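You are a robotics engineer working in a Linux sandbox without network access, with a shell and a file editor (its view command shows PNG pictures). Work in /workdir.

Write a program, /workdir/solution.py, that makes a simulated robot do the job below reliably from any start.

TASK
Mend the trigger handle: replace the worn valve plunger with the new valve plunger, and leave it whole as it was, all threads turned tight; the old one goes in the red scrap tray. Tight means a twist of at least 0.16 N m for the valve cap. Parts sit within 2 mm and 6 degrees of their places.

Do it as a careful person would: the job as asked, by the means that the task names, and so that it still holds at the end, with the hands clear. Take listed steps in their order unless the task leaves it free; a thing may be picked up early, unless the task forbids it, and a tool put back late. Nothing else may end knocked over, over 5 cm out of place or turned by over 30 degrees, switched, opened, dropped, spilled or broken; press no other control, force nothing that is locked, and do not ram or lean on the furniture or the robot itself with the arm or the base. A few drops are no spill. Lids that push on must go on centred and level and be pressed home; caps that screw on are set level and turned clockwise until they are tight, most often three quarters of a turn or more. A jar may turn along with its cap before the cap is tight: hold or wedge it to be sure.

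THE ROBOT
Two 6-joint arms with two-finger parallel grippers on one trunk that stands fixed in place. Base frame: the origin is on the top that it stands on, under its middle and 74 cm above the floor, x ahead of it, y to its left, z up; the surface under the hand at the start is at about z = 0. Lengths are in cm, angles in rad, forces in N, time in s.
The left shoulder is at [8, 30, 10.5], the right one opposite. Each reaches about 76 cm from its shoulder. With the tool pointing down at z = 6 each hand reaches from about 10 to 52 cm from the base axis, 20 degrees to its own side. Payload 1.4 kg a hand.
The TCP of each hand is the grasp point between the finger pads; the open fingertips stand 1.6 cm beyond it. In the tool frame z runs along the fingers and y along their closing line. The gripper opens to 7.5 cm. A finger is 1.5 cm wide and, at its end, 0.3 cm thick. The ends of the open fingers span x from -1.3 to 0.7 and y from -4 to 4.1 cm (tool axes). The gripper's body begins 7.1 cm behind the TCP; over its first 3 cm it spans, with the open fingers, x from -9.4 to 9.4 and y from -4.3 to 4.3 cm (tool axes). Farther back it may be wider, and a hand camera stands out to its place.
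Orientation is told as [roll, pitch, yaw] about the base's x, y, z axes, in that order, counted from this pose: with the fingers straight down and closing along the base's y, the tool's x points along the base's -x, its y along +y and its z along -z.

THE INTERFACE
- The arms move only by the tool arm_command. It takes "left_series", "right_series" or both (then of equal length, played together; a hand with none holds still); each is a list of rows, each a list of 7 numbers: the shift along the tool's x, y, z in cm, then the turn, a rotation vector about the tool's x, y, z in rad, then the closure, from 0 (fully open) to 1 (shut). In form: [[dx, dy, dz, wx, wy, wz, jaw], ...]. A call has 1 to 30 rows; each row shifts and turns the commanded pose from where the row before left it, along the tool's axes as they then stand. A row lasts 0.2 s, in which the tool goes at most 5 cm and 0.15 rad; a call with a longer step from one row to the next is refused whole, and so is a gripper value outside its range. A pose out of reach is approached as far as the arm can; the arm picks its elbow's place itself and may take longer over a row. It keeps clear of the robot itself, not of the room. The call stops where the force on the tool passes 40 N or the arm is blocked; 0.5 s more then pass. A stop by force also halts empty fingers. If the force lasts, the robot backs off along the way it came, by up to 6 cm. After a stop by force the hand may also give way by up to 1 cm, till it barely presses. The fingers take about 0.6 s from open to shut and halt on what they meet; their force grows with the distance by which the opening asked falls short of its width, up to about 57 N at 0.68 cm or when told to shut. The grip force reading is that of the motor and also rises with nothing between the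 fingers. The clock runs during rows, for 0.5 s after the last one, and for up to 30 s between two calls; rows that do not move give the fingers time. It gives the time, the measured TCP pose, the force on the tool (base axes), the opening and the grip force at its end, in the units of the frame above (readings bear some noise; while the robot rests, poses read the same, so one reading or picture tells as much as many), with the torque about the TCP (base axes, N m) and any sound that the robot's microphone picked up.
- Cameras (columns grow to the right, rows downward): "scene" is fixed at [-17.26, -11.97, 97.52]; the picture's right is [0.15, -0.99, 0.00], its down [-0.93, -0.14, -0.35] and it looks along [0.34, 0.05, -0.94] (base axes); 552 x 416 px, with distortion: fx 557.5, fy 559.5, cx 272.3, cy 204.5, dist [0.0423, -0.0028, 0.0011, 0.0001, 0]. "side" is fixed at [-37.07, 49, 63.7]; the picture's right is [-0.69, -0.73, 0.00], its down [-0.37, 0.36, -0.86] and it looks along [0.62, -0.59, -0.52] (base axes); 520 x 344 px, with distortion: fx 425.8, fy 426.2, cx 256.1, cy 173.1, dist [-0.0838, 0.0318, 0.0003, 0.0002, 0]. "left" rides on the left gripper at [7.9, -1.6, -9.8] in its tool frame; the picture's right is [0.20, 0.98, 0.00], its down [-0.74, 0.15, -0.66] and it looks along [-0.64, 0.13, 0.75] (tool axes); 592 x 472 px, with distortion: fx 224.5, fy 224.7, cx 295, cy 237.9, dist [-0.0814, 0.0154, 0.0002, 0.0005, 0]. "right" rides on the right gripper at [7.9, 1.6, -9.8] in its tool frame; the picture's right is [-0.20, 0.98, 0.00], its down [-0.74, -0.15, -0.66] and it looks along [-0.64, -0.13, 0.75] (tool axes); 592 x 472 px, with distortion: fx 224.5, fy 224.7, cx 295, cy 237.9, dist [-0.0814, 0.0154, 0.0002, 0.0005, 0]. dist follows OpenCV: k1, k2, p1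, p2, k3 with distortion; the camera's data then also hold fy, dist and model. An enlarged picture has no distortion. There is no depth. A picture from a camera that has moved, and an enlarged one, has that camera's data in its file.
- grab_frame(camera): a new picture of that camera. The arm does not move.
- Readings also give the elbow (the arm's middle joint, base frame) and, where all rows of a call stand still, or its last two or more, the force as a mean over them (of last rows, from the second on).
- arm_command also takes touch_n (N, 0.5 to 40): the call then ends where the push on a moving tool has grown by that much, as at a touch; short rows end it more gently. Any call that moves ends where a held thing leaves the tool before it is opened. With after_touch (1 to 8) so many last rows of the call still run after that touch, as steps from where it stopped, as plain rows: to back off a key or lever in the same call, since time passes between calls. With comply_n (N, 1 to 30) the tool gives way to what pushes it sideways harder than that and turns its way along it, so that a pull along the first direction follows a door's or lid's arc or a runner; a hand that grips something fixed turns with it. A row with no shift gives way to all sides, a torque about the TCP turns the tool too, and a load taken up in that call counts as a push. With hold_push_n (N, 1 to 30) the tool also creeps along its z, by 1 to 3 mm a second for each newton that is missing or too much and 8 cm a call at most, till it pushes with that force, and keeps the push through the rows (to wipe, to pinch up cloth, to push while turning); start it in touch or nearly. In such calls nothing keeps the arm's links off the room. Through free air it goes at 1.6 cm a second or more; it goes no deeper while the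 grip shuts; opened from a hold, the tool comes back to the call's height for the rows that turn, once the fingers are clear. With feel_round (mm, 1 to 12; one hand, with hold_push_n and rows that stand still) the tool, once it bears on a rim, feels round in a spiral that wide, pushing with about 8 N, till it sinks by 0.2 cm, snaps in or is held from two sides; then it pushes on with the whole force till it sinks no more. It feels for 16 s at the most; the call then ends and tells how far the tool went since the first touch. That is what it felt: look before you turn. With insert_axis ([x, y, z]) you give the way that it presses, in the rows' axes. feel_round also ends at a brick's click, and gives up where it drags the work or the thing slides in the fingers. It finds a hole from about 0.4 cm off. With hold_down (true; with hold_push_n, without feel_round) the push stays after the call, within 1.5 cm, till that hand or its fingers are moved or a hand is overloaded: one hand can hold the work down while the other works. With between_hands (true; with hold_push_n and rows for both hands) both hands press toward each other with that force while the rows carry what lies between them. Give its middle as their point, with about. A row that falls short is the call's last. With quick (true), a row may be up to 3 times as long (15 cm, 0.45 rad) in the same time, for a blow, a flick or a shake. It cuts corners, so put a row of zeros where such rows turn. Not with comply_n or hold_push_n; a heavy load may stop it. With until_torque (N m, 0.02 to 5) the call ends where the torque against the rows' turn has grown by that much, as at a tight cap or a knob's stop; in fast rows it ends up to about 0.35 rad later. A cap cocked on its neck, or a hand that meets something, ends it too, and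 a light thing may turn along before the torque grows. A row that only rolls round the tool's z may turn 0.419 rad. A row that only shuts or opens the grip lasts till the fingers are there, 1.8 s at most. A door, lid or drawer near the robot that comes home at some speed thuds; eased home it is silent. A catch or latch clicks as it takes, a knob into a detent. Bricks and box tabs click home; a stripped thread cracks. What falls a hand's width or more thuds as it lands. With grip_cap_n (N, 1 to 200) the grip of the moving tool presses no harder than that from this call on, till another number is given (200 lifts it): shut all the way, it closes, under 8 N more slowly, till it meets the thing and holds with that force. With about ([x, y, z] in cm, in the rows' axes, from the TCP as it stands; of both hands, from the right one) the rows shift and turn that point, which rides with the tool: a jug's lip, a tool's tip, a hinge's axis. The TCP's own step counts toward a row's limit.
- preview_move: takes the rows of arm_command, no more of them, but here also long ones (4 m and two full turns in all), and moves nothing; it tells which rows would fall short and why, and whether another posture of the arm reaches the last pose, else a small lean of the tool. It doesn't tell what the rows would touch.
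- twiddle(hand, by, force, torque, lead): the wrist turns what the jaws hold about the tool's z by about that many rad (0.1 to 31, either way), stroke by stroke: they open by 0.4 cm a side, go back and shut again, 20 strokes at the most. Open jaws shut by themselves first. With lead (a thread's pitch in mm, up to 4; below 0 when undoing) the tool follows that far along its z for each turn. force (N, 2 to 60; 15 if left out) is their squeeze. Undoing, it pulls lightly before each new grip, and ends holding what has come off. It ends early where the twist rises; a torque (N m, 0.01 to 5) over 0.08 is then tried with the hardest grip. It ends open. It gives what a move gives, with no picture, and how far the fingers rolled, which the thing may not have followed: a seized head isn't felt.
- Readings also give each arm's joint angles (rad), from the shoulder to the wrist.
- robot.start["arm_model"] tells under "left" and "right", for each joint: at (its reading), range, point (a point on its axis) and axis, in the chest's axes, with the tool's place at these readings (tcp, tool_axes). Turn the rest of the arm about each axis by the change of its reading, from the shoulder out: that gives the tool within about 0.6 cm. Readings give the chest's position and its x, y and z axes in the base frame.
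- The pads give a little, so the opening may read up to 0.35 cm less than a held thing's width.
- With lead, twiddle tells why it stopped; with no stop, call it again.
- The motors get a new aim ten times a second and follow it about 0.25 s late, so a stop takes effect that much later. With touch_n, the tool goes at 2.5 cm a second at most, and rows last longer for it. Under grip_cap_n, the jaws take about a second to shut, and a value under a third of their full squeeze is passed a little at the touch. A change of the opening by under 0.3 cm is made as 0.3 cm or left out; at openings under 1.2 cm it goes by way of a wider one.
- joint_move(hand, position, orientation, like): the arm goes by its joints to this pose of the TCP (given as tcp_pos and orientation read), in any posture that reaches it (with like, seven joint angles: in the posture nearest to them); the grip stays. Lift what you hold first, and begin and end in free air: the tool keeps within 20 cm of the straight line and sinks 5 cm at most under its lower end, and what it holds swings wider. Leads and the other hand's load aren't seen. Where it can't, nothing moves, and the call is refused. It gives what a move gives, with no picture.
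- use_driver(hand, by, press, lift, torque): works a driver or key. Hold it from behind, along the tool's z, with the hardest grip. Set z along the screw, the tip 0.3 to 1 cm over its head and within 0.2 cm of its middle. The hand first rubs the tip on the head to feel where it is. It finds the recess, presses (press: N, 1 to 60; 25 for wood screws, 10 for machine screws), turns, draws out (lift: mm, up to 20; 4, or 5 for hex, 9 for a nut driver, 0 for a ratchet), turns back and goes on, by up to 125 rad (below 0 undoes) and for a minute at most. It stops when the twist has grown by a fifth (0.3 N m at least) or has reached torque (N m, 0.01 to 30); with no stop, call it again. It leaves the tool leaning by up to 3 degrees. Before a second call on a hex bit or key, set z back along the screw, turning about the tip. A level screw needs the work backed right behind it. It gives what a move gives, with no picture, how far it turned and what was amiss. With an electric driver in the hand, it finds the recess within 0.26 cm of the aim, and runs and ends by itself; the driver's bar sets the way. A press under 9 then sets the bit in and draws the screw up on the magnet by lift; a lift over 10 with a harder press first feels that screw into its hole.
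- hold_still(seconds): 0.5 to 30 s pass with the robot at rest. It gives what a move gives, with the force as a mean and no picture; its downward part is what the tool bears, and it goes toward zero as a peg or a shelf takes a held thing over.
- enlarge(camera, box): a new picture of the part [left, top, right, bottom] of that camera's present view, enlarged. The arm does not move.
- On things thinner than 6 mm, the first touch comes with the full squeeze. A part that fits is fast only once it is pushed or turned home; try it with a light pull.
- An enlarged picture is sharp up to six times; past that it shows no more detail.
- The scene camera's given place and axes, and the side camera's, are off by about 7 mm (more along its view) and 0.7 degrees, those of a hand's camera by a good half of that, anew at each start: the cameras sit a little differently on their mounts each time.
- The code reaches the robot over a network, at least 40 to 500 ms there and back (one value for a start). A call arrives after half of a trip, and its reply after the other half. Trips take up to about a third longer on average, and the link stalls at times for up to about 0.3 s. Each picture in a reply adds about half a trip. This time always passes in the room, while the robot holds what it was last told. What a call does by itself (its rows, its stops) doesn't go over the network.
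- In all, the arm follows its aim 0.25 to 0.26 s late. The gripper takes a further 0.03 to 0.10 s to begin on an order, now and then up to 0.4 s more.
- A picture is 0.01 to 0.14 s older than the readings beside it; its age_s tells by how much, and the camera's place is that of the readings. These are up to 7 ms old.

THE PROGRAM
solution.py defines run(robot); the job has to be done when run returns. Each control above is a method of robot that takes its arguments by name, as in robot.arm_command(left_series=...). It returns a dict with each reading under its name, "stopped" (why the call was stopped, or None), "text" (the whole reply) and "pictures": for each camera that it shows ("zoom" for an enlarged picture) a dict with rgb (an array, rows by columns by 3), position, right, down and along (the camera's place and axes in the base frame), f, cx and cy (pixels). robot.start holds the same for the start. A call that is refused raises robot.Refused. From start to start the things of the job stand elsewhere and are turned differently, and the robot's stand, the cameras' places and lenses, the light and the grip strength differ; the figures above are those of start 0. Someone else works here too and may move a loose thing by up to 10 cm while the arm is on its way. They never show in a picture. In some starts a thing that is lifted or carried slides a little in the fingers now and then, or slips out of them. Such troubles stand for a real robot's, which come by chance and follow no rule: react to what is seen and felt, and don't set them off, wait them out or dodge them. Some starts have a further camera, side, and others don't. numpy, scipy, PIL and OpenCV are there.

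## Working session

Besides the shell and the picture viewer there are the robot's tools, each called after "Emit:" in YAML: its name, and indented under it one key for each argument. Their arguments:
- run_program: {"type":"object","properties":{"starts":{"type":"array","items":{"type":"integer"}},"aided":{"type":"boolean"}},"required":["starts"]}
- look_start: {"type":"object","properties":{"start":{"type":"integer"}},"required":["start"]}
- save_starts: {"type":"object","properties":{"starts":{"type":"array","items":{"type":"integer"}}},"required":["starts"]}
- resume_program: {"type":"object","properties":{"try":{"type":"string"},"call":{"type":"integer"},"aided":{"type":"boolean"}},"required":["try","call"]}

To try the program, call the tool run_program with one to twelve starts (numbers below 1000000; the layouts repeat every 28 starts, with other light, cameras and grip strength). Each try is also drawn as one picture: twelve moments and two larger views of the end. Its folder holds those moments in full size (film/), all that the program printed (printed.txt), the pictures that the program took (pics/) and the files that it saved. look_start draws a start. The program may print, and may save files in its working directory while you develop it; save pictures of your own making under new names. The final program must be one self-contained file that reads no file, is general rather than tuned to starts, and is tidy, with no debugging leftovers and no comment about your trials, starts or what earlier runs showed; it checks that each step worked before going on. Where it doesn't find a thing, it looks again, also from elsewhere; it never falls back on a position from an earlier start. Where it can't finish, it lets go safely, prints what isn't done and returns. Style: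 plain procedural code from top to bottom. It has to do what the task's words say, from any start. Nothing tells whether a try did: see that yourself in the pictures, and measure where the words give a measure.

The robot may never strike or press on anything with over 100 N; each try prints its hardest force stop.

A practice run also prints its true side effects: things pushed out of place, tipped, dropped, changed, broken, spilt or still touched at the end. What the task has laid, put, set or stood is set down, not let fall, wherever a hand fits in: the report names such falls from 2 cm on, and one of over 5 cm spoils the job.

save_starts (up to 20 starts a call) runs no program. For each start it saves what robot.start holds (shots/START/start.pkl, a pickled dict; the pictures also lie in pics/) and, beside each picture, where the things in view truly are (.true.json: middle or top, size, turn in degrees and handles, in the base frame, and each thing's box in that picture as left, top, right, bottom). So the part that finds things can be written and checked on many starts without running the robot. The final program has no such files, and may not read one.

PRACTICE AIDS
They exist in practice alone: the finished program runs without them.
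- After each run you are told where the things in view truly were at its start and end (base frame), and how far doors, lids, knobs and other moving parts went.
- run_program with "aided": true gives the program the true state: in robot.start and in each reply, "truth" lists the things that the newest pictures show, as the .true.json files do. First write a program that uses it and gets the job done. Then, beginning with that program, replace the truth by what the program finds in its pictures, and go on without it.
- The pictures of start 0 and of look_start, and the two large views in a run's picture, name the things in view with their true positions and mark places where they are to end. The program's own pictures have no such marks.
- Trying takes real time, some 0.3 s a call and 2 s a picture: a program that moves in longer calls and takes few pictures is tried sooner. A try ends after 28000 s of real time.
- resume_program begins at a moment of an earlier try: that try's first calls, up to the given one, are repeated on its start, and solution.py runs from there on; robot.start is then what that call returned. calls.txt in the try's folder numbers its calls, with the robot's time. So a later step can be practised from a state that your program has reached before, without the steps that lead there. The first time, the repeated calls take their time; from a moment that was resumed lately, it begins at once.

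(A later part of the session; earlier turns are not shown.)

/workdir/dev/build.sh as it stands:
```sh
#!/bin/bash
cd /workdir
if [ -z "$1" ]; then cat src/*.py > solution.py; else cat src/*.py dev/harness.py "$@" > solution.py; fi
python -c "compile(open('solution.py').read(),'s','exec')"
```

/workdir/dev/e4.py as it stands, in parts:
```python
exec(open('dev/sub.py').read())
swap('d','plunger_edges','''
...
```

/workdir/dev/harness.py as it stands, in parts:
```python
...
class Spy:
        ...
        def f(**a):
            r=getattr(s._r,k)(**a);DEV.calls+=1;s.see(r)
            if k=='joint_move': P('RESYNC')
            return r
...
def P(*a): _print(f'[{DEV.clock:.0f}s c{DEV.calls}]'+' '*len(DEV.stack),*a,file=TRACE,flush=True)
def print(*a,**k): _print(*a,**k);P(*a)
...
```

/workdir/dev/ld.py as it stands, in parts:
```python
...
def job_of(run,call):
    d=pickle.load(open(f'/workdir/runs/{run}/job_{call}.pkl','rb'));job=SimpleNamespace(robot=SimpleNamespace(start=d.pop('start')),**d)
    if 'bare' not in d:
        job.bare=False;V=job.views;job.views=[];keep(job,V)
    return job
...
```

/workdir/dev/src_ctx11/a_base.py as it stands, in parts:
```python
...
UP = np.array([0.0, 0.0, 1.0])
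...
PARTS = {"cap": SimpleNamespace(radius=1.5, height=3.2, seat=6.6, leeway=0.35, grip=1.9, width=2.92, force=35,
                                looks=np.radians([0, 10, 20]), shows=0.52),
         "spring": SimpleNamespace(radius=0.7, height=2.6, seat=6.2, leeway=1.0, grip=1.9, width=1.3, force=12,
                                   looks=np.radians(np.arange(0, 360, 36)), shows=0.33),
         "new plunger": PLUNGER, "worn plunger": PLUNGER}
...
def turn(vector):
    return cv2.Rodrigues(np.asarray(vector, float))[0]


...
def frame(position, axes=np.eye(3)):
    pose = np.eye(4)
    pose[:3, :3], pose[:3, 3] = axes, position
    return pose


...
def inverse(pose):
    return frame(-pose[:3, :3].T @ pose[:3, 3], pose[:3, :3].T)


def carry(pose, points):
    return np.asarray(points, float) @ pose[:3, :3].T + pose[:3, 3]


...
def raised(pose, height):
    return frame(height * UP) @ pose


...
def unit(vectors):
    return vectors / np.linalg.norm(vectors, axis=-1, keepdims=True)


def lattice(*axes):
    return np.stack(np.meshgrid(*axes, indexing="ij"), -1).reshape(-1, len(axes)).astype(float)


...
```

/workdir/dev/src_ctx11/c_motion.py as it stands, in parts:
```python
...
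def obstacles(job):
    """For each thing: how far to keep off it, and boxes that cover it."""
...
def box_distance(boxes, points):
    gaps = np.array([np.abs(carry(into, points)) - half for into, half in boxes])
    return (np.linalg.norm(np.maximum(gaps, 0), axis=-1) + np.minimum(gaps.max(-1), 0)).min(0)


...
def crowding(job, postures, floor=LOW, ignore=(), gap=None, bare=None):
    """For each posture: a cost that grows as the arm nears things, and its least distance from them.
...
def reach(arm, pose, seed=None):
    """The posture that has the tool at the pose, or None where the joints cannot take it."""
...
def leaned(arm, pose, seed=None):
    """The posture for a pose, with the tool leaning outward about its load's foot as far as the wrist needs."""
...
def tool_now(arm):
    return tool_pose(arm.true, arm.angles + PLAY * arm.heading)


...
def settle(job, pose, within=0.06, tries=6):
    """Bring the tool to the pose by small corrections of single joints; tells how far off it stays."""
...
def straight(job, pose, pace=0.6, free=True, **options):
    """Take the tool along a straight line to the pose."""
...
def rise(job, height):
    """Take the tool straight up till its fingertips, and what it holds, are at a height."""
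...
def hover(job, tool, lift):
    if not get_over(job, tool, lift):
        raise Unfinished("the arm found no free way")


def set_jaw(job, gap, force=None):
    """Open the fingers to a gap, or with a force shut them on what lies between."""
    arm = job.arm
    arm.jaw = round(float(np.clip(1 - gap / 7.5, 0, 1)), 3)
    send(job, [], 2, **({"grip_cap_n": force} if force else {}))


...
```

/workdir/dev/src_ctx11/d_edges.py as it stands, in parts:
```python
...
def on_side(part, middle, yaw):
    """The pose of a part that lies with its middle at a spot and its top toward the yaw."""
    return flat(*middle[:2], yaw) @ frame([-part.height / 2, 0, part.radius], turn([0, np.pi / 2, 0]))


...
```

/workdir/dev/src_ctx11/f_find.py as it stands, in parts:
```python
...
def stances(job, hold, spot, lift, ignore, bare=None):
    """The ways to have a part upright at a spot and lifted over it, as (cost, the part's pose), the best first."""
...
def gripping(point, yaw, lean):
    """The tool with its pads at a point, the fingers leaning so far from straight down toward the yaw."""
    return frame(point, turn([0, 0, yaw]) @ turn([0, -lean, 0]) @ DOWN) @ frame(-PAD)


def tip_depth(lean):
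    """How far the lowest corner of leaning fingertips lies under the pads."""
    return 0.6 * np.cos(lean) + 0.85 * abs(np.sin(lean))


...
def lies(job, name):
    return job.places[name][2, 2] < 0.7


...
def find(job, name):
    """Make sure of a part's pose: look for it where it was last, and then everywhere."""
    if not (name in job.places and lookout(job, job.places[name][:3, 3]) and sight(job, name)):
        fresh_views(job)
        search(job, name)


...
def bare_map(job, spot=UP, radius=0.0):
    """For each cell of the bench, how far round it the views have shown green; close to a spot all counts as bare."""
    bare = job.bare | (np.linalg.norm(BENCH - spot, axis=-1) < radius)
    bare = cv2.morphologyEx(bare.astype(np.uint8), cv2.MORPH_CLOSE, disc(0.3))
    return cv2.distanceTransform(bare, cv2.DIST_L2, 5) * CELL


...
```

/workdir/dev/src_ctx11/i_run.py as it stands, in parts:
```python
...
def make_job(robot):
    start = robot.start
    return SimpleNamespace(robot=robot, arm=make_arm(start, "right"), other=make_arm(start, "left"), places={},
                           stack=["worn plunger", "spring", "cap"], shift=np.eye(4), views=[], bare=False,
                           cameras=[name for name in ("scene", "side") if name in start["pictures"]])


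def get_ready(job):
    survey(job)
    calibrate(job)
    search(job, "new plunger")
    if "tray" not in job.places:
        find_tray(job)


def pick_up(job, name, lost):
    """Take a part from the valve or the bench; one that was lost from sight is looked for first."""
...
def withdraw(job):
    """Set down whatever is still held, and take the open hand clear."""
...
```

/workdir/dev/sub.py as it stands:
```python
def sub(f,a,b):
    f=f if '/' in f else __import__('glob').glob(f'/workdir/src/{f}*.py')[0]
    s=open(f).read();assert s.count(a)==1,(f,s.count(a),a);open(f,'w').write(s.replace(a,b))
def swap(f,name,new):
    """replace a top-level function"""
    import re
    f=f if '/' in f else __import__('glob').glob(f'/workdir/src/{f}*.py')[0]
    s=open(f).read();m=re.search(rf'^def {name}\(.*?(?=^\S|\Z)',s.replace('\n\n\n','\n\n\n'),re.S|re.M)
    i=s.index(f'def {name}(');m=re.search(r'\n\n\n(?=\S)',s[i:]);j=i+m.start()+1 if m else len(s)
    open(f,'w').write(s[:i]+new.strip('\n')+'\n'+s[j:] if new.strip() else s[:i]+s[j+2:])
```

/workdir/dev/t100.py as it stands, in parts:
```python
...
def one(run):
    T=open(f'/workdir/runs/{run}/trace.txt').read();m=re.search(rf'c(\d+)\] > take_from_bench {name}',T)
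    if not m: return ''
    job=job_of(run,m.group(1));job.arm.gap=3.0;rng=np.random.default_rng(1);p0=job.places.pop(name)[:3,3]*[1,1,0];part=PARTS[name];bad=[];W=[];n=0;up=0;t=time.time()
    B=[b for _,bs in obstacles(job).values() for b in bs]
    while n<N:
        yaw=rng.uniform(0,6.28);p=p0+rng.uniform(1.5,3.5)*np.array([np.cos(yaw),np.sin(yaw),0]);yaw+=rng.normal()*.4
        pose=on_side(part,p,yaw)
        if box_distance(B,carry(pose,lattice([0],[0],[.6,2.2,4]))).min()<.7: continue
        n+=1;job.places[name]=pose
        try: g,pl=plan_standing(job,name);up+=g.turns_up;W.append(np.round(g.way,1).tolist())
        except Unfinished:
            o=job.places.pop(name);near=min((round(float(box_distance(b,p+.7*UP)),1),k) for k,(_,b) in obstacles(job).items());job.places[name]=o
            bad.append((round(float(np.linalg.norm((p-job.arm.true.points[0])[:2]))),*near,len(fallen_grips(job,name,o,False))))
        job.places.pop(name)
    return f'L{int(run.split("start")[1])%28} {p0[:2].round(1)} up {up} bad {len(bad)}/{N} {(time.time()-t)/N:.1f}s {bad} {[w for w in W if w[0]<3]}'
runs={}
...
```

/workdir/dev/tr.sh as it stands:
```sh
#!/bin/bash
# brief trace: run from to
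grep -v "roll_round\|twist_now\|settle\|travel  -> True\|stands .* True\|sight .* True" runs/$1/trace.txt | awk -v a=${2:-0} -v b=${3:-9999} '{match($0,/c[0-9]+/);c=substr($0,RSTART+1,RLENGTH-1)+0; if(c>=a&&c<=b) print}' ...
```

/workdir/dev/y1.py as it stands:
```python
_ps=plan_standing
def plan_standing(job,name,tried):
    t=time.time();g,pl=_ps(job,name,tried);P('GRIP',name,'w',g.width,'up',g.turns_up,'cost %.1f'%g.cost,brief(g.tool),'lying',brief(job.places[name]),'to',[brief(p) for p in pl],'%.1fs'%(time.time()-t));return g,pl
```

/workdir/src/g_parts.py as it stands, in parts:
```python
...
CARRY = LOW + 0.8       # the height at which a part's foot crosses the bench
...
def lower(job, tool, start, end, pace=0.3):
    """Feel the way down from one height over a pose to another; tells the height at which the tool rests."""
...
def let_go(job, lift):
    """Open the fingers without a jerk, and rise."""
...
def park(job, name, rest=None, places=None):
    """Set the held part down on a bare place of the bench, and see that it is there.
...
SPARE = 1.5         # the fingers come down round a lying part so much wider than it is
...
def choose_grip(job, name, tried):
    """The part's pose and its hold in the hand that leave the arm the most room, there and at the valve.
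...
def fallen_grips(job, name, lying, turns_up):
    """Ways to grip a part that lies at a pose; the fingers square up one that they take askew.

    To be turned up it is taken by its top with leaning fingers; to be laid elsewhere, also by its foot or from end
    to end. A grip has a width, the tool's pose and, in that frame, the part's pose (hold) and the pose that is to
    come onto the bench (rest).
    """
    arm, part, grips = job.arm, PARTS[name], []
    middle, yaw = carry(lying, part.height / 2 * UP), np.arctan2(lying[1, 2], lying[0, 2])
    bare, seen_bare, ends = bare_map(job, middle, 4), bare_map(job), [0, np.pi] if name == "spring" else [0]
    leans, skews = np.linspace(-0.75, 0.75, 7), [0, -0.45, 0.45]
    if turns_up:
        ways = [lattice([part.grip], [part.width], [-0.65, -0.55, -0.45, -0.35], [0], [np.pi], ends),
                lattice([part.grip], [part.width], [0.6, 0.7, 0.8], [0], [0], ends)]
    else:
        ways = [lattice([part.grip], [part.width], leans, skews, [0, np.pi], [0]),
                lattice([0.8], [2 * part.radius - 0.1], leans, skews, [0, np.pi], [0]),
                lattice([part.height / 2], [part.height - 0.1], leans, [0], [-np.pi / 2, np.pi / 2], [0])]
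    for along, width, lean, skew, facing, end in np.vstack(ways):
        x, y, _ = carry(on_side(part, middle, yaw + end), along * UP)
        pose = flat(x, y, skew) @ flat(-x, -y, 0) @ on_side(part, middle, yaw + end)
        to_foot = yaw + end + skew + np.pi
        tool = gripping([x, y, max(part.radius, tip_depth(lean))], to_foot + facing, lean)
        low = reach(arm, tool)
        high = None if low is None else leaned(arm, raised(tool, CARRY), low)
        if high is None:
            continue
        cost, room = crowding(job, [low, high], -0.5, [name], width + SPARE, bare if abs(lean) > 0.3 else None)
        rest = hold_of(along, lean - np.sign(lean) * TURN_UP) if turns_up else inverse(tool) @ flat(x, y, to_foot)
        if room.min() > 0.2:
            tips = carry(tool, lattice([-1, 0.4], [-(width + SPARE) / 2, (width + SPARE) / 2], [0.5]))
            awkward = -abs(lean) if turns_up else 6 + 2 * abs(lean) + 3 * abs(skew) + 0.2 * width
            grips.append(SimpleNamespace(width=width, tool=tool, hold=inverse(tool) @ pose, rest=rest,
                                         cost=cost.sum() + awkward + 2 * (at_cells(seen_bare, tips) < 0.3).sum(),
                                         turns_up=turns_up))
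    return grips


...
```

Emit:
resume_program:
  try: "041_start2833"
  call: 151
  aided: false

```text
start 2833: the program ran to its end; ended at 356 s after 41 calls; force stops 0; side effects: none; picture: runs/044_start2833/film.png
truly, at the start (base frame, cm): new valve plunger middle [6.5, 3.6, 2.3], turned 17.0 degrees; valve cap middle [14.5, 20.0, 7.6], turned -90.0 degrees; red scrap tray top [9.2, 50.2, 0.4], turned -125.0 degrees; plain trigger housing middle [46.9, -30.9, 2.3], turned -91.0 degrees; leaflet middle [39.4, 33.0, 13.3], turned -75.0 degrees; returns bench stock tray middle [50.0, -31.0, 2.3], turned -89.0 degrees; plain trigger housing middle [53.1, -30.8, 2.3], turned -86.0 degrees; spares board middle [12.0, -3.5, 0.8], turned -90.0 degrees; red scrap tray middle [9.2, 50.2, 1.5], turned -125.0 degrees
truly, at the end (base frame, cm): new valve plunger middle [14.5, 20.0, 6.3], turned -114.0 degrees; valve spring middle [23.9, 26.2, 1.3], turned -110.0 degrees; worn valve plunger middle [8.8, 50.6, 2.7], turned 30.0 degrees; red scrap tray top [9.2, 50.2, 0.4], turned -125.0 degrees; plain trigger housing middle [46.9, -30.9, 2.3], turned -91.0 degrees; returns bench stock tray middle [50.0, -31.0, 2.3], turned -89.0 degrees; plain trigger housing middle [53.1, -30.8, 2.3], turned -86.0 degrees; spares board middle [12.0, -3.5, 0.8], turned -90.0 degrees; leaflet middle [39.4, 33.0, 13.3], turned -75.0 degrees; red scrap tray middle [9.2, 50.2, 1.5], turned -125.0 degrees
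True
```

```bash
cd /workdir && dev/tr.sh 044_start2833 0 999 190
```

```text
[298s c139] restored, off by [ -3.28 -37.27 2.93]
[299s c140] RESYNC
[299s c140] > find new plunger
[300s c141] lookout [ 6.26 3.22 -0.19] -> True 
[300s c142] fit new plunger share 0.91 n 153 at [6.28 3.47 0.11] tilt[ 0.1 -0.1] d [0.01 0.25 0.3 ] 
[300s c142] find new plunger -> None 
[300s c142] > take_from_bench new plunger
[308s c145] fit new plunger share 0.73 n 123 at [6.16 3.61 0.03] tilt[0.2 0.6] d [-0.11 0.14 -0.08] 
[311s c147] fit new plunger share 0.82 n 137 at [6.36 3.48 0.08] tilt[0.2 0.8] d [ 0.19 -0.13 0.05] 
[326s c156] close_on new plunger 5.30 -> True tcp [7. 3.69 9.98] tilt[-16.9 -0.7] gap 0.78 foot [6.62 3.67 5.14] tilt[0. 0.3]
[326s c157] fit new plunger share 0.89 n 85 at [6.67 3.72 5.16] tilt[0.3 0.2] d [0.05 0.05 0.01] 
[326s c157] take_from_bench new plunger -> None 
[326s c157] > insert new plunger
[332s c159] fit new plunger share 0.85 n 80 at [14.45 20.27 7.9 ] tilt[-0.4 0.8] d [0.01 0.02 0.1 ] 
[352s c177] lower 3.45 -0.40 -> 0.09 tcp [14.25 19.74 8.81] tilt[10.7 13. ] gap 0.78 foot [14.5 19.97 4.09] tilt[-0.1 0. ]
[356s c180] insert new plunger -> True 
[356s c180] True
[356s c180] END
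```

```bash
cd /workdir && cat > dev/y4.py <<'E'
def knock(job,name,want):
    part=PARTS[name];home=job.places[name];p0=home[:3,3]*[1,1,0];opts=[]
    pose0,hold=choose_grip(job,name,[])
    ways=[w for w in stances(job,hold,p0,CARRY,[name]) if w[0]<8][:7]
    del job.places[name];B=[b for _,bs in obstacles(job).values() for b in bs];job.places[name]=home
    for cost,pose in ways:
        tool=pose@inverse(hold)
        for s in(-1,1):
            d=unit(s*tool[:3,1]*[1,1,0]);end=frame(2.2*d)@tool;q=leaned(job.arm,end)
            if q is None or crowding(job,q,0,[name],3.0)[1][0]<0.1: continue
            lying=on_side(part,p0+(part.height/2+.9)*d,np.arctan2(d[1],d[0]))
            if box_distance(B,carry(lying,lattice([0],[0],[.6,part.height/2,part.height-.4]))).min()<.7: continue
            job.places[name]=lying
            G=[g for u in(True,False) for g in fallen_grips(job,name,lying,u)];job.places[name]=home
            if G:
                g=min(G,key=lambda g:g.cost);opts.append((-g.cost-20*(abs(g.width-want)<.2)-10*(g.width!=part.width),tool,d,g.width))
    if not opts: P('no knock');return False
    _,tool,d,w=min(opts,key=lambda o:o[0]);P('KNOCK',d,'expect width',w)
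    set_jaw(job,part.width+2.2);hover(job,tool,CARRY);straight(job,tool);settle(job,tool,.15,2)
    straight(job,frame(2.2*d)@tool,0.3);rise(job,CARRY+1);return True
def _run(robot):
    job=make_job(robot);get_ready(job);name='new plunger';home=job.places[name].copy()
    for want in(1.4,4.4):
        if not knock(job,name,want): break
        try: pick_up(job,name,True)
        except Unfinished as e: print('FAIL',want,e);break
        print('got it',want)
        if want==4.4: park(job,name);break
        ways=stances(job,job.arm.hold,home[:3,3]*[1,1,0],CARRY,[name]);tool=ways[0][1]@inverse(job.arm.hold)
        hover(job,tool,CARRY);straight(job,raised(tool,.8));lower(job,tool,.8,-.9);job.places[name]=frame((tool_now(job.arm)@job.arm.hold)[:3,3]);let_go(job,CARRY);find(job,name)
        if lies(job,name): break
    withdraw(job)
E
dev/build.sh dev/y1.py dev/y4.py
```

```text
(no output)
```

Emit:
run_program:
  starts: [5,17,14,19]
  aided: false

```text
start 5: the program ran to its end; ended at 41 s after 22 calls; force stops 0; side effects: none; picture: runs/045_start5/film.png
truly, at the start (base frame, cm): new valve plunger middle [6.5, 3.6, 2.3], turned 17.0 degrees; valve cap middle [14.5, 20.0, 7.6], turned -90.0 degrees; red scrap tray top [9.2, 50.2, 0.4], turned -125.0 degrees; plain trigger housing middle [46.9, -30.9, 2.3], turned -91.0 degrees; leaflet middle [39.4, 33.0, 13.3], turned -75.0 degrees; returns bench stock tray middle [50.0, -31.0, 2.3], turned -89.0 degrees; plain trigger housing middle [53.1, -30.8, 2.3], turned -86.0 degrees; spares board middle [12.0, -3.5, 0.8], turned -90.0 degrees; red scrap tray middle [9.2, 50.2, 1.5], turned -125.0 degrees
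truly, at the end (base frame, cm): new valve plunger middle [6.5, 3.6, 2.3], turned 17.0 degrees; valve cap middle [14.5, 20.0, 7.6], turned -90.0 degrees; red scrap tray top [9.2, 50.2, 0.4], turned -125.0 degrees; plain trigger housing middle [46.9, -30.9, 2.3], turned -91.0 degrees; returns bench stock tray middle [50.0, -31.0, 2.3], turned -89.0 degrees; plain trigger housing middle [53.1, -30.8, 2.3], turned -86.0 degrees; spares board middle [12.0, -3.5, 0.8], turned -90.0 degrees; leaflet middle [39.4, 33.0, 13.3], turned -75.0 degrees; red scrap tray middle [9.2, 50.2, 1.5], turned -125.0 degrees

start 17: the program ran to its end; ended at 402 s after 186 calls; force stops 0; side effects: none; picture: runs/045_start17/film.png
truly, at the start (base frame, cm): new valve plunger middle [11.7, 3.7, 2.3], turned 92.0 degrees; valve cap middle [14.5, 20.0, 7.6], turned -90.0 degrees; red scrap tray top [17.4, 53.0, 0.4], turned -112.0 degrees; plain trigger housing middle [46.9, -30.9, 2.3], turned -91.0 degrees; returns bench stock tray middle [50.0, -31.0, 2.3], turned -89.0 degrees; plain trigger housing middle [53.1, -30.8, 2.3], turned -86.0 degrees; leaflet middle [46.7, 23.6, 13.3], turned -71.0 degrees; red scrap tray middle [17.4, 53.0, 1.5], turned -112.0 degrees; spares board middle [12.0, -3.5, 0.8], turned -90.0 degrees
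truly, at the end (base frame, cm): new valve plunger middle [23.9, 16.2, 2.3], turned 161.0 degrees; valve cap middle [14.5, 20.0, 7.6], turned -90.0 degrees; red scrap tray top [17.4, 53.0, 0.4], turned -112.0 degrees; plain trigger housing middle [46.9, -30.9, 2.3], turned -91.0 degrees; returns bench stock tray middle [50.0, -31.0, 2.3], turned -89.0 degrees; plain trigger housing middle [53.1, -30.8, 2.3], turned -86.0 degrees; leaflet middle [46.7, 23.6, 13.3], turned -71.0 degrees; spares board middle [12.0, -3.5, 0.8], turned -90.0 degrees; red scrap tray middle [17.4, 53.0, 1.5], turned -112.0 degrees
got it 1.4
got it 4.4

start 14: the program ran to its end; ended at 261 s after 122 calls; force stops 0; side effects: none; picture: runs/045_start14/film.png
truly, at the start (base frame, cm): new valve plunger middle [19.2, 15.5, 2.3], turned 128.0 degrees; valve cap middle [14.5, 20.0, 7.6], turned -90.0 degrees; red scrap tray top [10.6, 48.9, 0.4], turned -61.0 degrees; plain trigger housing middle [46.9, -30.9, 2.3], turned -91.0 degrees; returns bench stock tray middle [50.0, -31.0, 2.3], turned -89.0 degrees; plain trigger housing middle [53.1, -30.8, 2.3], turned -86.0 degrees; leaflet middle [46.1, 21.7, 13.3], turned -73.0 degrees; red scrap tray middle [10.6, 48.9, 1.5], turned -61.0 degrees; spares board middle [12.0, -3.5, 0.8], turned -90.0 degrees
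truly, at the end (base frame, cm): new valve plunger middle [18.6, 12.7, 0.7], turned -10.0 degrees; valve cap middle [14.5, 20.0, 7.6], turned -90.0 degrees; red scrap tray top [10.6, 48.9, 0.4], turned -61.0 degrees; plain trigger housing middle [46.9, -30.9, 2.3], turned -91.0 degrees; returns bench stock tray middle [50.0, -31.0, 2.3], turned -89.0 degrees; plain trigger housing middle [53.1, -30.8, 2.3], turned -86.0 degrees; spares board middle [12.0, -3.5, 0.8], turned -90.0 degrees; leaflet middle [46.1, 21.7, 13.3], turned -73.0 degrees; red scrap tray middle [10.6, 48.9, 1.5], turned -61.0 degrees
got it 1.4
FAIL 4.4 the new plunger has fallen where the hand cannot pick it up

start 19: the program ran to its end; ended at 259 s after 140 calls; force stops 0; side effects: none; picture: runs/045_start19/film.png
truly, at the start (base frame, cm): new valve plunger middle [20.9, -18.3, 2.3], turned 101.0 degrees; valve cap middle [14.5, -20.0, 7.6], turned -90.0 degrees; red scrap tray top [12.1, 11.7, 0.4], turned -96.0 degrees; leaflet middle [40.5, -27.3, 13.3], turned -71.0 degrees; spares board middle [12.0, -43.5, 0.8], turned -90.0 degrees; red scrap tray middle [12.1, 11.7, 1.5], turned -96.0 degrees
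truly, at the end (base frame, cm): new valve plunger middle [4.1, -12.3, 2.3], turned -3.0 degrees; valve cap middle [14.5, -20.0, 7.6], turned -90.0 degrees; red scrap tray top [12.1, 11.7, 0.4], turned -96.0 degrees; red scrap tray middle [12.1, 11.7, 1.5], turned -96.0 degrees; spares board middle [12.0, -43.5, 0.8], turned -90.0 degrees; leaflet middle [40.5, -27.3, 13.3], turned -71.0 degrees
got it 1.4
got it 4.4
```

```bash
cd /workdir && for s in 17 14 19; do echo "== $s"; grep -h "KNOCK\|GRIP\|close_on\|fallen\|no knock\|!!\|KEY\|got it\|FAIL\|lower\|> search" runs/045_start$s/trace.txt | sed 's/slack \[[^]]*\]//; s/  */ /g' | cut -c1-175; done; tail -3 runs/045_start5/trace.txt
```

```text
== 17
[36s c18] > search new plunger
[40s c20] KNOCK [-0.98 -0.21 -0. ] expect width 1.4
[58s c29] fallen new plunger share 0.60 at [11.04 3.41 0.75] tilt[-54.7 -16.9] 
[58s c29] GRIP new plunger w 0.8 up False cost 12.4 [8.01 2.47 1.75] tilt[-37.3 -11.6] lying [11.04 3.41 0.75] tilt[-54.7 -16.9] to ['[24. 12. 0.] tilt[ 0. -0.]', '[28. 12. 0.
[81s c38] lower 1 -0.90 -> 0.09 tcp [8.01 2.49 1.84] tilt[-37.4 -11.7] gap 2.31
[88s c41] close_on new plunger 5.30 0.80 -> True tcp [8.16 2.67 7.35] tilt[-37.2 -11.2] gap 0.76 foot [11.14 3.6 6.34] tilt[-54.8 -16.8]
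[108s c49] lower 0.80 -0.90 -> 0.13 tcp [23.43 11.54 1.88] tilt[28.7 26.7] gap 0.76 foot [21.14 9.43 0.85] tilt[42.1 38.8]
[121s c56] fallen new plunger share 0.62 at [21.29 9.49 0.75] tilt[41.4 39.6] 
[121s c56] GRIP new plunger w 0.8 up True cost -0.6 [24.48 12.54 1.8 ] tilt[-23.4 -22.3] lying [21.29 9.49 0.75] tilt[41.4 39.6] to ['[26. 26. 0.] tilt[ 0. -0.]', '[26. 30. 0.
[144s c65] lower 1 -0.90 -> -0.06 tcp [24.53 12.49 1.74] tilt[-23.4 -22.6] gap 2.26
[151s c68] close_on new plunger 5.30 0.80 -> True tcp [24.6 12.79 7.1 ] tilt[-22.9 -22.1] gap 0.76 foot [21.41 9.71 6.01] tilt[41.3 39.7]
[166s c75] lower 0.80 -0.90 -> 0.26 tcp [25.95 25.35 4.8 ] tilt[ 1.5 41.3] gap 0.76 foot [25.91 25.65 0.24] tilt[1.2 9.4]
[191s c87] close_on new plunger 5.30 -> True tcp [25.97 25.5 9.93] tilt[-0.3 0.3] gap 0.76 foot [25.93 25.53 5.04] tilt[ 0.6 -0.3]
[191s c88] got it 1.4
[205s c94] lower 0.80 -0.90 -> 0.16 tcp [11.54 3.5 5. ] tilt[ 0.4 -0.2] gap 0.76 foot [11.59 3.5 0.16] tilt[-0.1 0.1]
[213s c99] KNOCK [-0.53 -0.85 -0. ] expect width 4.4
[230s c108] fallen new plunger share 0.65 at [10.25 4.1 0.75] tilt[-41.8 -39.2] 
[230s c108] GRIP new plunger w 1.4 up False cost 11.4 [10.12 3.7 1.81] tilt[-26.2 -8.2] lying [10.25 4.1 0.75] tilt[-41.8 -39.2] to ['[24. 16. 0.] tilt[ 0. -0.]', '[26. 20. 0.
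[252s c116] lower 1 -0.90 -> 0.12 tcp [10.17 3.8 1.93] tilt[-26. -8.2] gap 3.04
[259s c119] close_on new plunger 5.30 1.40 -> True tcp [10.27 3.66 7.51] tilt[-26.1 -8.3] gap 1.33 foot [10.6 3.75 6.42] tilt[-54.9 -16.5]
[280s c127] lower 0.80 -0.90 -> 0.12 tcp [23.82 15.58 1.93] tilt[13.2 24.2] gap 1.32 foot [23.66 15.29 0.84] tilt[27.5 50.3]
[292s c134] fallen new plunger share 0.66 at [23.66 15.56 0.75] tilt[27.3 50.4] 
[292s c134] GRIP new plunger w 0.8 up True cost -0.6 [25.76 19.44 1.8 ] tilt[-15.4 -28.4] lying [23.66 15.56 0.75] tilt[27.3 50.4] to ['[26. 32. 0.] tilt[0. 0.]', '[24. 36. 0.
[315s c143] lower 1 -0.90 -> -0.16 tcp [25.76 19.4 1.64] tilt[-15.2 -28.5] gap 2.33
[323s c146] close_on new plunger 5.30 0.80 -> True tcp [26.08 19.54 7.25] tilt[-15.4 -28.3] gap 0.76 foot [23.94 15.64 6.18] tilt[27.6 50.2]
[343s c155] lower 0.80 -0.90 -> -0.01 tcp [25.89 32.6 4.54] tilt[ 4.7 -41.4] gap 0.76 foot [25.92 32.24 -0.03] tilt[ 1.1 -8.9]
[376s c170] close_on new plunger 5.30 -> True tcp [25.9 32.6 9.69] tilt[-0.1 0. ] gap 0.76 foot [25.88 32.61 4.82] tilt[0.2 0. ]
[376s c171] got it 4.4
[390s c180] lower 0.80 -0.90 -> -0.13 tcp [23.83 16.1 4.69] tilt[0.1 0. ] gap 0.76 foot [23.98 16.05 -0.13] tilt[-0.1 -0. ]
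== 14
[37s c18] > search new plunger
[42s c20] KNOCK [-0.03 -1. -0. ] expect width 4.4
[65s c31] fallen new plunger share 0.68 at [19.19 14.69 0.75] tilt[ 5.2 -57.1] 
[65s c31] GRIP new plunger w 4.4 up False cost 7.1 [19.39 12.45 1.75] tilt[0. 0.] lying [19.19 14.69 0.75] tilt[ 5.2 -57.1] to ['[32. 8. 0.] tilt[0. 0.]', '[-2. 56. 0.] tilt[0
[89s c41] lower 1 -0.90 -> -0.11 tcp [19.31 12.41 1.64] tilt[-0. 0.] gap 5.91
[97s c44] close_on new plunger 5.30 4.40 -> True tcp [19.32 12.57 7.18] tilt[-0.6 0.4] gap 4.41 foot [19.03 14.81 6. ] tilt[ 5.1 -57.1]
[115s c53] lower 0.80 -0.90 -> 0.22 tcp [32.05 8.07 1.97] tilt[ 0.2 -0. ] gap 4.41 foot [33.81 6.67 0.79] tilt[-43.6 37.2]
[126s c60] fallen new plunger share 0.60 at [33.49 6.52 0.75] tilt[-43.1 37.8] 
[126s c60] GRIP new plunger w 0.8 up True cost -0.7 [30.11 9.48 1.77] tilt[ 27.8 -24.3] lying [33.49 6.52 0.75] tilt[-43.1 37.8] to ['[24. 16. 0.] tilt[ 0. -0.]', '[26. 20. 0.
[152s c71] lower 1 -0.90 -> -0.01 tcp [30.16 9.49 1.76] tilt[ 27.7 -24.3] gap 2.41
[159s c74] close_on new plunger 5.30 0.80 -> True tcp [29.92 9.77 7.03] tilt[ 27.5 -24. ] gap 0.77 foot [33.33 6.81 5.99] tilt[-43.2 37.6]
[174s c81] lower 0.80 -0.90 -> 0.57 tcp [23.87 15.46 5.19] tilt[ 3.8 36.9] gap 0.77 foot [23.9 15.7 0.57] tilt[0.9 9.6]
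[208s c98] close_on new plunger 5.30 -> True tcp [23.83 15.52 10.08] tilt[ 6.3 -5.1] gap 0.76 foot [24.04 15.35 5.08] tilt[ 0.1 -0.1]
[208s c99] got it 1.4
[222s c106] lower 0.80 -0.90 -> 0.02 tcp [19.04 15.28 4.91] tilt[ 7.9 -0. ] gap 0.76 foot [19.3 15.33 0.02] tilt[ 0.2 -0.2]
[231s c111] KNOCK [-0.04 -1. -0. ] expect width 4.4
[250s c120] fallen new plunger share 0.53 at [19.1 14.79 0.75] tilt[ -9.7 -56.5] 
[250s c120] FAIL 4.4 the new plunger has fallen where the hand cannot pick it up
== 19
[33s c18] > search new plunger
[36s c20] KNOCK [-0.53 -0.85 -0. ] expect width 1.4
[56s c29] fallen new plunger share 0.64 at [ 20.61 -18.75 0.75] tilt[-23.6 -52.2] 
[56s c29] GRIP new plunger w 4.4 up False cost 9.7 [ 19.68 -20.8 1.75] tilt[0. 0.] lying [ 20.61 -18.75 0.75] tilt[-23.6 -52.2] to ['[ 24. -50. 0.] tilt[0. 0.]', '[22. 2. 0.] 
[78s c41] lower 1 -0.90 -> -0.16 tcp [ 19.69 -20.75 1.59] tilt[0.1 0.1] gap 5.95
[85s c44] close_on new plunger 5.30 4.40 -> True tcp [ 19.46 -20.9 6.96] tilt[-0.2 -0.5] gap 4.43 foot [ 20.35 -18.85 5.92] tilt[-23.2 -52.4]
[100s c51] lower 0.80 -0.90 -> 0.08 tcp [ 24.01 -50.08 1.83] tilt[ 0.1 -0.2] gap 4.43 foot [ 25.52 -51.75 0.82] tilt[-38.2 42.7]
[110s c58] fallen new plunger share 0.62 at [ 25.51 -51.75 0.75] tilt[-37.7 43.2] 
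[110s c58] GRIP new plunger w 0.8 up True cost -0.8 [ 22.51 -48.31 1.72] tilt[ 27. -31.] lying [ 25.51 -51.75 0.75] tilt[-37.7 43.2] to ['[ 24. -34. 0.] tilt[0. 0.]', '[ 24. -
[132s c69] lower 1 -0.90 -> 0.11 tcp [ 22.44 -48.28 1.84] tilt[ 27.1 -31.1] gap 2.33
[139s c72] close_on new plunger 5.30 0.80 -> True tcp [ 22.28 -48.11 6.84] tilt[ 26.6 -30.3] gap 0.78 foot [ 25.28 -51.52 5.77] tilt[-37.8 43. ]
[153s c80] lower 0.80 -0.90 -> 0.36 tcp [ 24.07 -34.6 5.04] tilt[-4.2 32.1] gap 0.78 foot [ 24.04 -34.41 0.37] tilt[-1. 9.7]
[180s c95] close_on new plunger 5.30 -> True tcp [ 23.63 -34.38 10.21] tilt[ 7. -3.5] gap 0.78 foot [ 23.73 -34.44 5.19] tilt[ 0.8 -0.3]
[180s c96] got it 1.4
[194s c103] lower 0.80 -0.90 -> -0.11 tcp [ 20.88 -18.28 4.81] tilt[2.5 8.1] gap 0.78 foot [ 20.95 -18.04 -0.11] tilt[0. 0.]
[202s c108] KNOCK [-0.23 0.97 0. ] expect width 4.4
[233s c123] close_on new plunger 5.30 -> True tcp [ 20.74 -18.3 9.83] tilt[2.2 7.8] gap 0.78 foot [ 20.78 -18.13 5.01] tilt[0.1 0. ]
[233s c124] got it 4.4
[249s c134] lower 0.80 -0.90 -> -0.24 tcp [ 3.73 -12.05 4.57] tilt[8.6 2.2] gap 0.78 foot [ 4.01 -11.98 -0.24] tilt[0. 0.1]
[36s c20] search new plunger -> None 
[36s c20] no knock
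[41s c22] END
```

```bash
cd /workdir && ls runs/045_start14/*.pkl | tr '\n' ' '; cat > dev/t101.py <<'E'
exec(open('/workdir/dev/ld.py').read())
run='045_start14';c=sorted(int(f.split('_')[-1][:-4]) for f in glob.glob(f'/workdir/runs/{run}/job_*.pkl'))[-1]
job=job_of(run,c);name='new plunger';part=PARTS[name];arm=job.arm;lying=job.places[name];print(lying[:3,3],job.places['handle'][:3,3])
middle, yaw = carry(lying, part.height / 2 * UP), np.arctan2(lying[1, 2], lying[0, 2]);bare=bare_map(job,middle,4);out=[]
for along,width,facings in((3.85,.8,[0,np.pi]),(.8,1.4,[0,np.pi]),(2.25,4.4,[np.pi/2,-np.pi/2])):
  for facing,lean,skew,aside in product(facings,np.linspace(-.75,.75,7),[0,-.2,.2,-.45,.45],[0,-.5,.5]):
    x,y,_=carry(on_side(part,middle,yaw),along*UP)
    tool=gripping([x,y,max(part.radius,tip_depth(lean))],yaw+skew+np.pi+facing,lean);tool=frame(aside*turn([0,0,yaw+skew+np.pi+facing])[:,0])@tool
    low=reach(arm,tool)
    if low is None: continue
    cost,room=crowding(job,[low],-.5,[name],width+SPARE,bare if abs(lean)>.3 else None);out.append((room[0],along,facing,lean,skew,aside))
for o in sorted(out)[::-1][:14]: print(np.round(o,2))
E
python dev/t101.py
```

```text
runs/045_start14/job_109.pkl runs/045_start14/job_116.pkl runs/045_start14/job_120.pkl runs/045_start14/job_18.pkl runs/045_start14/job_27.pkl runs/045_start14/job_31.pkl runs/045_start14/job_44.pkl runs/045_start14/job_56.pkl runs/045_start14/job_60.pkl runs/045_start14/job_74.pkl runs/045_start14/job_84.pkl runs/045_start14/log.pkl runs/045_start14/moves.pkl [19.1  14.79  0.75] [14.56 19.93  0.  ]
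[ 0.63  2.25 -1.57 -0.5   0.2   0.5 ]
[ 0.6   2.25 -1.57  0.    0.2   0.5 ]
[ 0.59  2.25 -1.57  0.25  0.2   0.5 ]
[ 0.56  2.25 -1.57 -0.25  0.2   0.5 ]
[ 0.53  2.25 -1.57  0.    0.    0.5 ]
[ 0.51  2.25 -1.57  0.25  0.2   0.  ]
[ 0.47  2.25 -1.57  0.    0.2   0.  ]
[ 0.46  2.25 -1.57 -0.25  0.    0.5 ]
[ 0.45  2.25 -1.57  0.25  0.    0.5 ]
[ 0.42  2.25 -1.57 -0.5   0.    0.5 ]
[ 0.4   2.25 -1.57 -0.25  0.2   0.  ]
[ 0.36  2.25 -1.57 -0.5   0.2   0.  ]
[ 0.17  2.25 -1.57  0.    0.45  0.5 ]
[ 0.11  2.25 -1.57 -0.25  0.45  0.5 ]
```

```bash
cd /workdir && python - <<'E'
exec(open('dev/sub.py').read())
sub('g','leans, [0], [-np.pi / 2, np.pi / 2], [0])]','leans, skews / 2.2, [-np.pi / 2, np.pi / 2], [0])]')
sub('g','np.linspace(-0.75, 0.75, 7), [0, -0.45, 0.45]','np.linspace(-0.75, 0.75, 7), np.array([0, -0.45, 0.45])')
sub('g','3 * abs(skew) + 0.2 * width','3 * abs(skew) + abs(np.sin(facing))')
E
awk 'length>120' src/*.py; sed -i 's/plan_standing(job,name)/plan_standing(job,name,[])/; s/W.append(np.round(g.way,1).tolist())/W.append([round(g.width,1)])/; s/ {\[w for w in W if w\[0\]<3\]}//' dev/t100.py; time timeout 570 python dev/t100.py 16 3 5 9 12 13 14 16 17 18 19 25; dev/build.sh dev/y1.py dev/y4.py
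```

```text
L3 [21.4 12.6] up 3 bad 0/16 1.0s []
L5 [6.2 3.3] up 4 bad 1/16 0.7s [(28, 1.5, 'foot', 0)]
L9 [  6.  -12.4] up 0 bad 0/16 1.3s []
L12 [  7.6 -11.7] up 2 bad 0/16 1.1s []
L13 [ 45.2 -22.5] up 5 bad 0/16 0.8s []
L14 [19.1 15.4] up 10 bad 0/16 0.9s []
L16 [ 11.5 -18.3] up 3 bad 1/16 0.8s [(10, 11.5, 'spring', 0)]
L17 [11.5  3.4] up 3 bad 0/16 1.0s []
L18 [52.3 31.3] up 3 bad 0/16 0.9s []
L19 [ 21.1 -18.2] up 1 bad 0/16 1.1s []
L25 [21.1 22. ] up 1 bad 0/16 1.2s []
real	1m33.260s
user	2m45.793s
sys	0m6.559s
```

Emit:
run_program:
  starts: [14,3,9,13,12,18]
  aided: false

```text
start 14: the program ran to its end; ended at 434 s after 199 calls; force stops 0; side effects: none; picture: runs/046_start14/film.png
truly, at the start (base frame, cm): new valve plunger middle [19.2, 15.5, 2.3], turned 128.0 degrees; valve cap middle [14.5, 20.0, 7.6], turned -90.0 degrees; red scrap tray top [10.6, 48.9, 0.4], turned -61.0 degrees; plain trigger housing middle [46.9, -30.9, 2.3], turned -91.0 degrees; returns bench stock tray middle [50.0, -31.0, 2.3], turned -89.0 degrees; plain trigger housing middle [53.1, -30.8, 2.3], turned -86.0 degrees; leaflet middle [46.1, 21.7, 13.3], turned -73.0 degrees; red scrap tray middle [10.6, 48.9, 1.5], turned -61.0 degrees; spares board middle [12.0, -3.5, 0.8], turned -90.0 degrees
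truly, at the end (base frame, cm): new valve plunger middle [23.8, 16.3, 2.3], turned 153.0 degrees; valve cap middle [14.5, 20.0, 7.6], turned -90.0 degrees; red scrap tray top [10.6, 48.9, 0.4], turned -61.0 degrees; plain trigger housing middle [46.9, -30.9, 2.3], turned -91.0 degrees; returns bench stock tray middle [50.0, -31.0, 2.3], turned -89.0 degrees; plain trigger housing middle [53.1, -30.8, 2.3], turned -86.0 degrees; leaflet middle [46.1, 21.7, 13.3], turned -73.0 degrees; spares board middle [12.0, -3.5, 0.8], turned -90.0 degrees; red scrap tray middle [10.6, 48.9, 1.5], turned -61.0 degrees
got it 1.4
got it 4.4

start 3: the program ran to its end; ended at 409 s after 229 calls; force stops 0; side effects: none; picture: runs/046_start3/film.png
truly, at the start (base frame, cm): new valve plunger middle [21.2, 13.1, 2.3], turned 76.0 degrees; valve cap middle [14.5, 20.0, 7.6], turned -90.0 degrees; red scrap tray top [13.1, 49.6, 0.4], turned -93.0 degrees; plain trigger housing middle [46.9, -30.9, 2.3], turned -91.0 degrees; leaflet middle [39.3, 29.5, 13.3], turned -97.0 degrees; returns bench stock tray middle [50.0, -31.0, 2.3], turned -89.0 degrees; plain trigger housing middle [53.1, -30.8, 2.3], turned -86.0 degrees; red scrap tray middle [13.1, 49.6, 1.5], turned -93.0 degrees; spares board middle [12.0, -3.5, 0.8], turned -90.0 degrees
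truly, at the end (base frame, cm): new valve plunger middle [4.1, 12.4, 2.3], turned 129.0 degrees; valve cap middle [14.5, 20.0, 7.6], turned -90.0 degrees; red scrap tray top [13.1, 49.6, 0.4], turned -93.0 degrees; plain trigger housing middle [46.9, -30.9, 2.3], turned -91.0 degrees; returns bench stock tray middle [50.0, -31.0, 2.3], turned -89.0 degrees; plain trigger housing middle [53.1, -30.8, 2.3], turned -86.0 degrees; spares board middle [12.0, -3.5, 0.8], turned -90.0 degrees; leaflet middle [39.3, 29.5, 13.3], turned -97.0 degrees; red scrap tray middle [13.1, 49.6, 1.5], turned -93.0 degrees
got it 1.4
got it 4.4

start 9: the program ran to its end; ended at 108 s after 45 calls; force stops 0; side effects: none; picture: runs/046_start9/film.png
truly, at the start (base frame, cm): new valve plunger middle [6.0, -12.6, 2.3], turned 30.0 degrees; valve cap middle [14.5, -20.0, 7.6], turned -90.0 degrees; red scrap tray top [22.6, 8.2, 0.4], turned -120.0 degrees; spares board middle [12.0, -43.5, 0.8], turned -90.0 degrees; leaflet middle [35.3, -28.4, 13.3], turned -71.0 degrees; red scrap tray middle [22.6, 8.2, 1.5], turned -120.0 degrees; plain trigger housing middle [46.9, -70.9, 2.3], turned -91.0 degrees; returns bench stock tray middle [50.0, -71.0, 2.3], turned -89.0 degrees; plain trigger housing middle [53.1, -70.8, 2.3], turned -86.0 degrees
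truly, at the end (base frame, cm): new valve plunger middle [6.2, -11.4, 0.7], turned 104.0 degrees; valve cap middle [14.5, -20.0, 7.6], turned -90.0 degrees; red scrap tray top [22.6, 8.2, 0.4], turned -120.0 degrees; red scrap tray middle [22.6, 8.2, 1.5], turned -120.0 degrees; leaflet middle [35.3, -28.4, 13.3], turned -71.0 degrees; spares board middle [12.0, -43.5, 0.8], turned -90.0 degrees
FAIL 1.4 the new plunger slipped out of the fingers

start 13: the program ran to its end; ended at 258 s after 142 calls; force stops 0; side effects: none; picture: runs/046_start13/film.png
truly, at the start (base frame, cm): new valve plunger middle [45.1, -22.8, 2.3], turned -139.0 degrees; valve cap middle [39.2, -24.4, 7.6], turned 135.0 degrees; red scrap tray top [60.5, -31.2, 0.4], turned 98.0 degrees; red scrap tray middle [60.5, -31.2, 1.5], turned 98.0 degrees; leaflet middle [24.3, -55.1, 13.3], turned 140.0 degrees; spares board middle [24.4, -6.0, 0.8], turned 135.0 degrees
truly, at the end (base frame, cm): new valve plunger middle [30.1, -28.1, 2.3], turned -167.0 degrees; valve cap middle [39.2, -24.4, 7.6], turned 135.0 degrees; red scrap tray top [60.5, -31.2, 0.4], turned 98.0 degrees; spares board middle [24.4, -6.0, 0.8], turned 135.0 degrees; leaflet middle [24.3, -55.1, 13.3], turned 140.0 degrees; red scrap tray middle [60.5, -31.2, 1.5], turned 98.0 degrees
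got it 1.4
got it 4.4

start 12: the program ran to its end; ended at 437 s after 221 calls; force stops 0; side effects: none; picture: runs/046_start12/film.png
truly, at the start (base frame, cm): new valve plunger middle [8.0, -12.4, 2.3], turned 45.0 degrees; valve cap middle [39.2, -24.4, 7.6], turned 135.0 degrees; red scrap tray top [67.5, -37.4, 0.4], turned 108.0 degrees; leaflet middle [30.1, -47.6, 13.3], turned 122.0 degrees; spares board middle [24.4, -6.0, 0.8], turned 135.0 degrees; red scrap tray middle [67.5, -37.4, 1.5], turned 108.0 degrees
truly, at the end (base frame, cm): new valve plunger middle [22.0, -14.4, 2.3], turned -66.0 degrees; valve cap middle [39.2, -24.4, 7.6], turned 135.0 degrees; red scrap tray top [67.5, -37.4, 0.4], turned 108.0 degrees; spares board middle [24.4, -6.0, 0.8], turned 135.0 degrees; leaflet middle [30.2, -47.6, 13.3], turned 122.0 degrees; plain trigger housing middle [-19.7, -11.3, 2.3], turned 134.0 degrees
got it 1.4
got it 4.4

start 18: the program ran to its end; ended at 248 s after 144 calls; force stops 0; side effects: none; picture: runs/046_start18/film.png
truly, at the start (base frame, cm): new valve plunger middle [52.1, 31.3, 2.3], turned -6.0 degrees; valve cap middle [39.2, 24.4, 7.6], turned 45.0 degrees; red scrap tray top [38.4, 4.0, 0.4], turned 59.0 degrees; spares board middle [57.6, 39.2, 0.8], turned 45.0 degrees; leaflet middle [27.3, 52.6, 13.3], turned 30.0 degrees; red scrap tray middle [38.4, 4.0, 1.5], turned 59.0 degrees
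truly, at the end (base frame, cm): new valve plunger middle [27.9, 25.9, 2.3], turned -12.0 degrees; valve cap middle [39.2, 24.4, 7.6], turned 45.0 degrees; red scrap tray top [38.4, 4.0, 0.4], turned 59.0 degrees; leaflet middle [27.3, 52.6, 13.3], turned 30.0 degrees; red scrap tray middle [38.4, 4.0, 1.5], turned 59.0 degrees; spares board middle [57.6, 39.2, 0.8], turned 45.0 degrees
got it 1.4
got it 4.4
```

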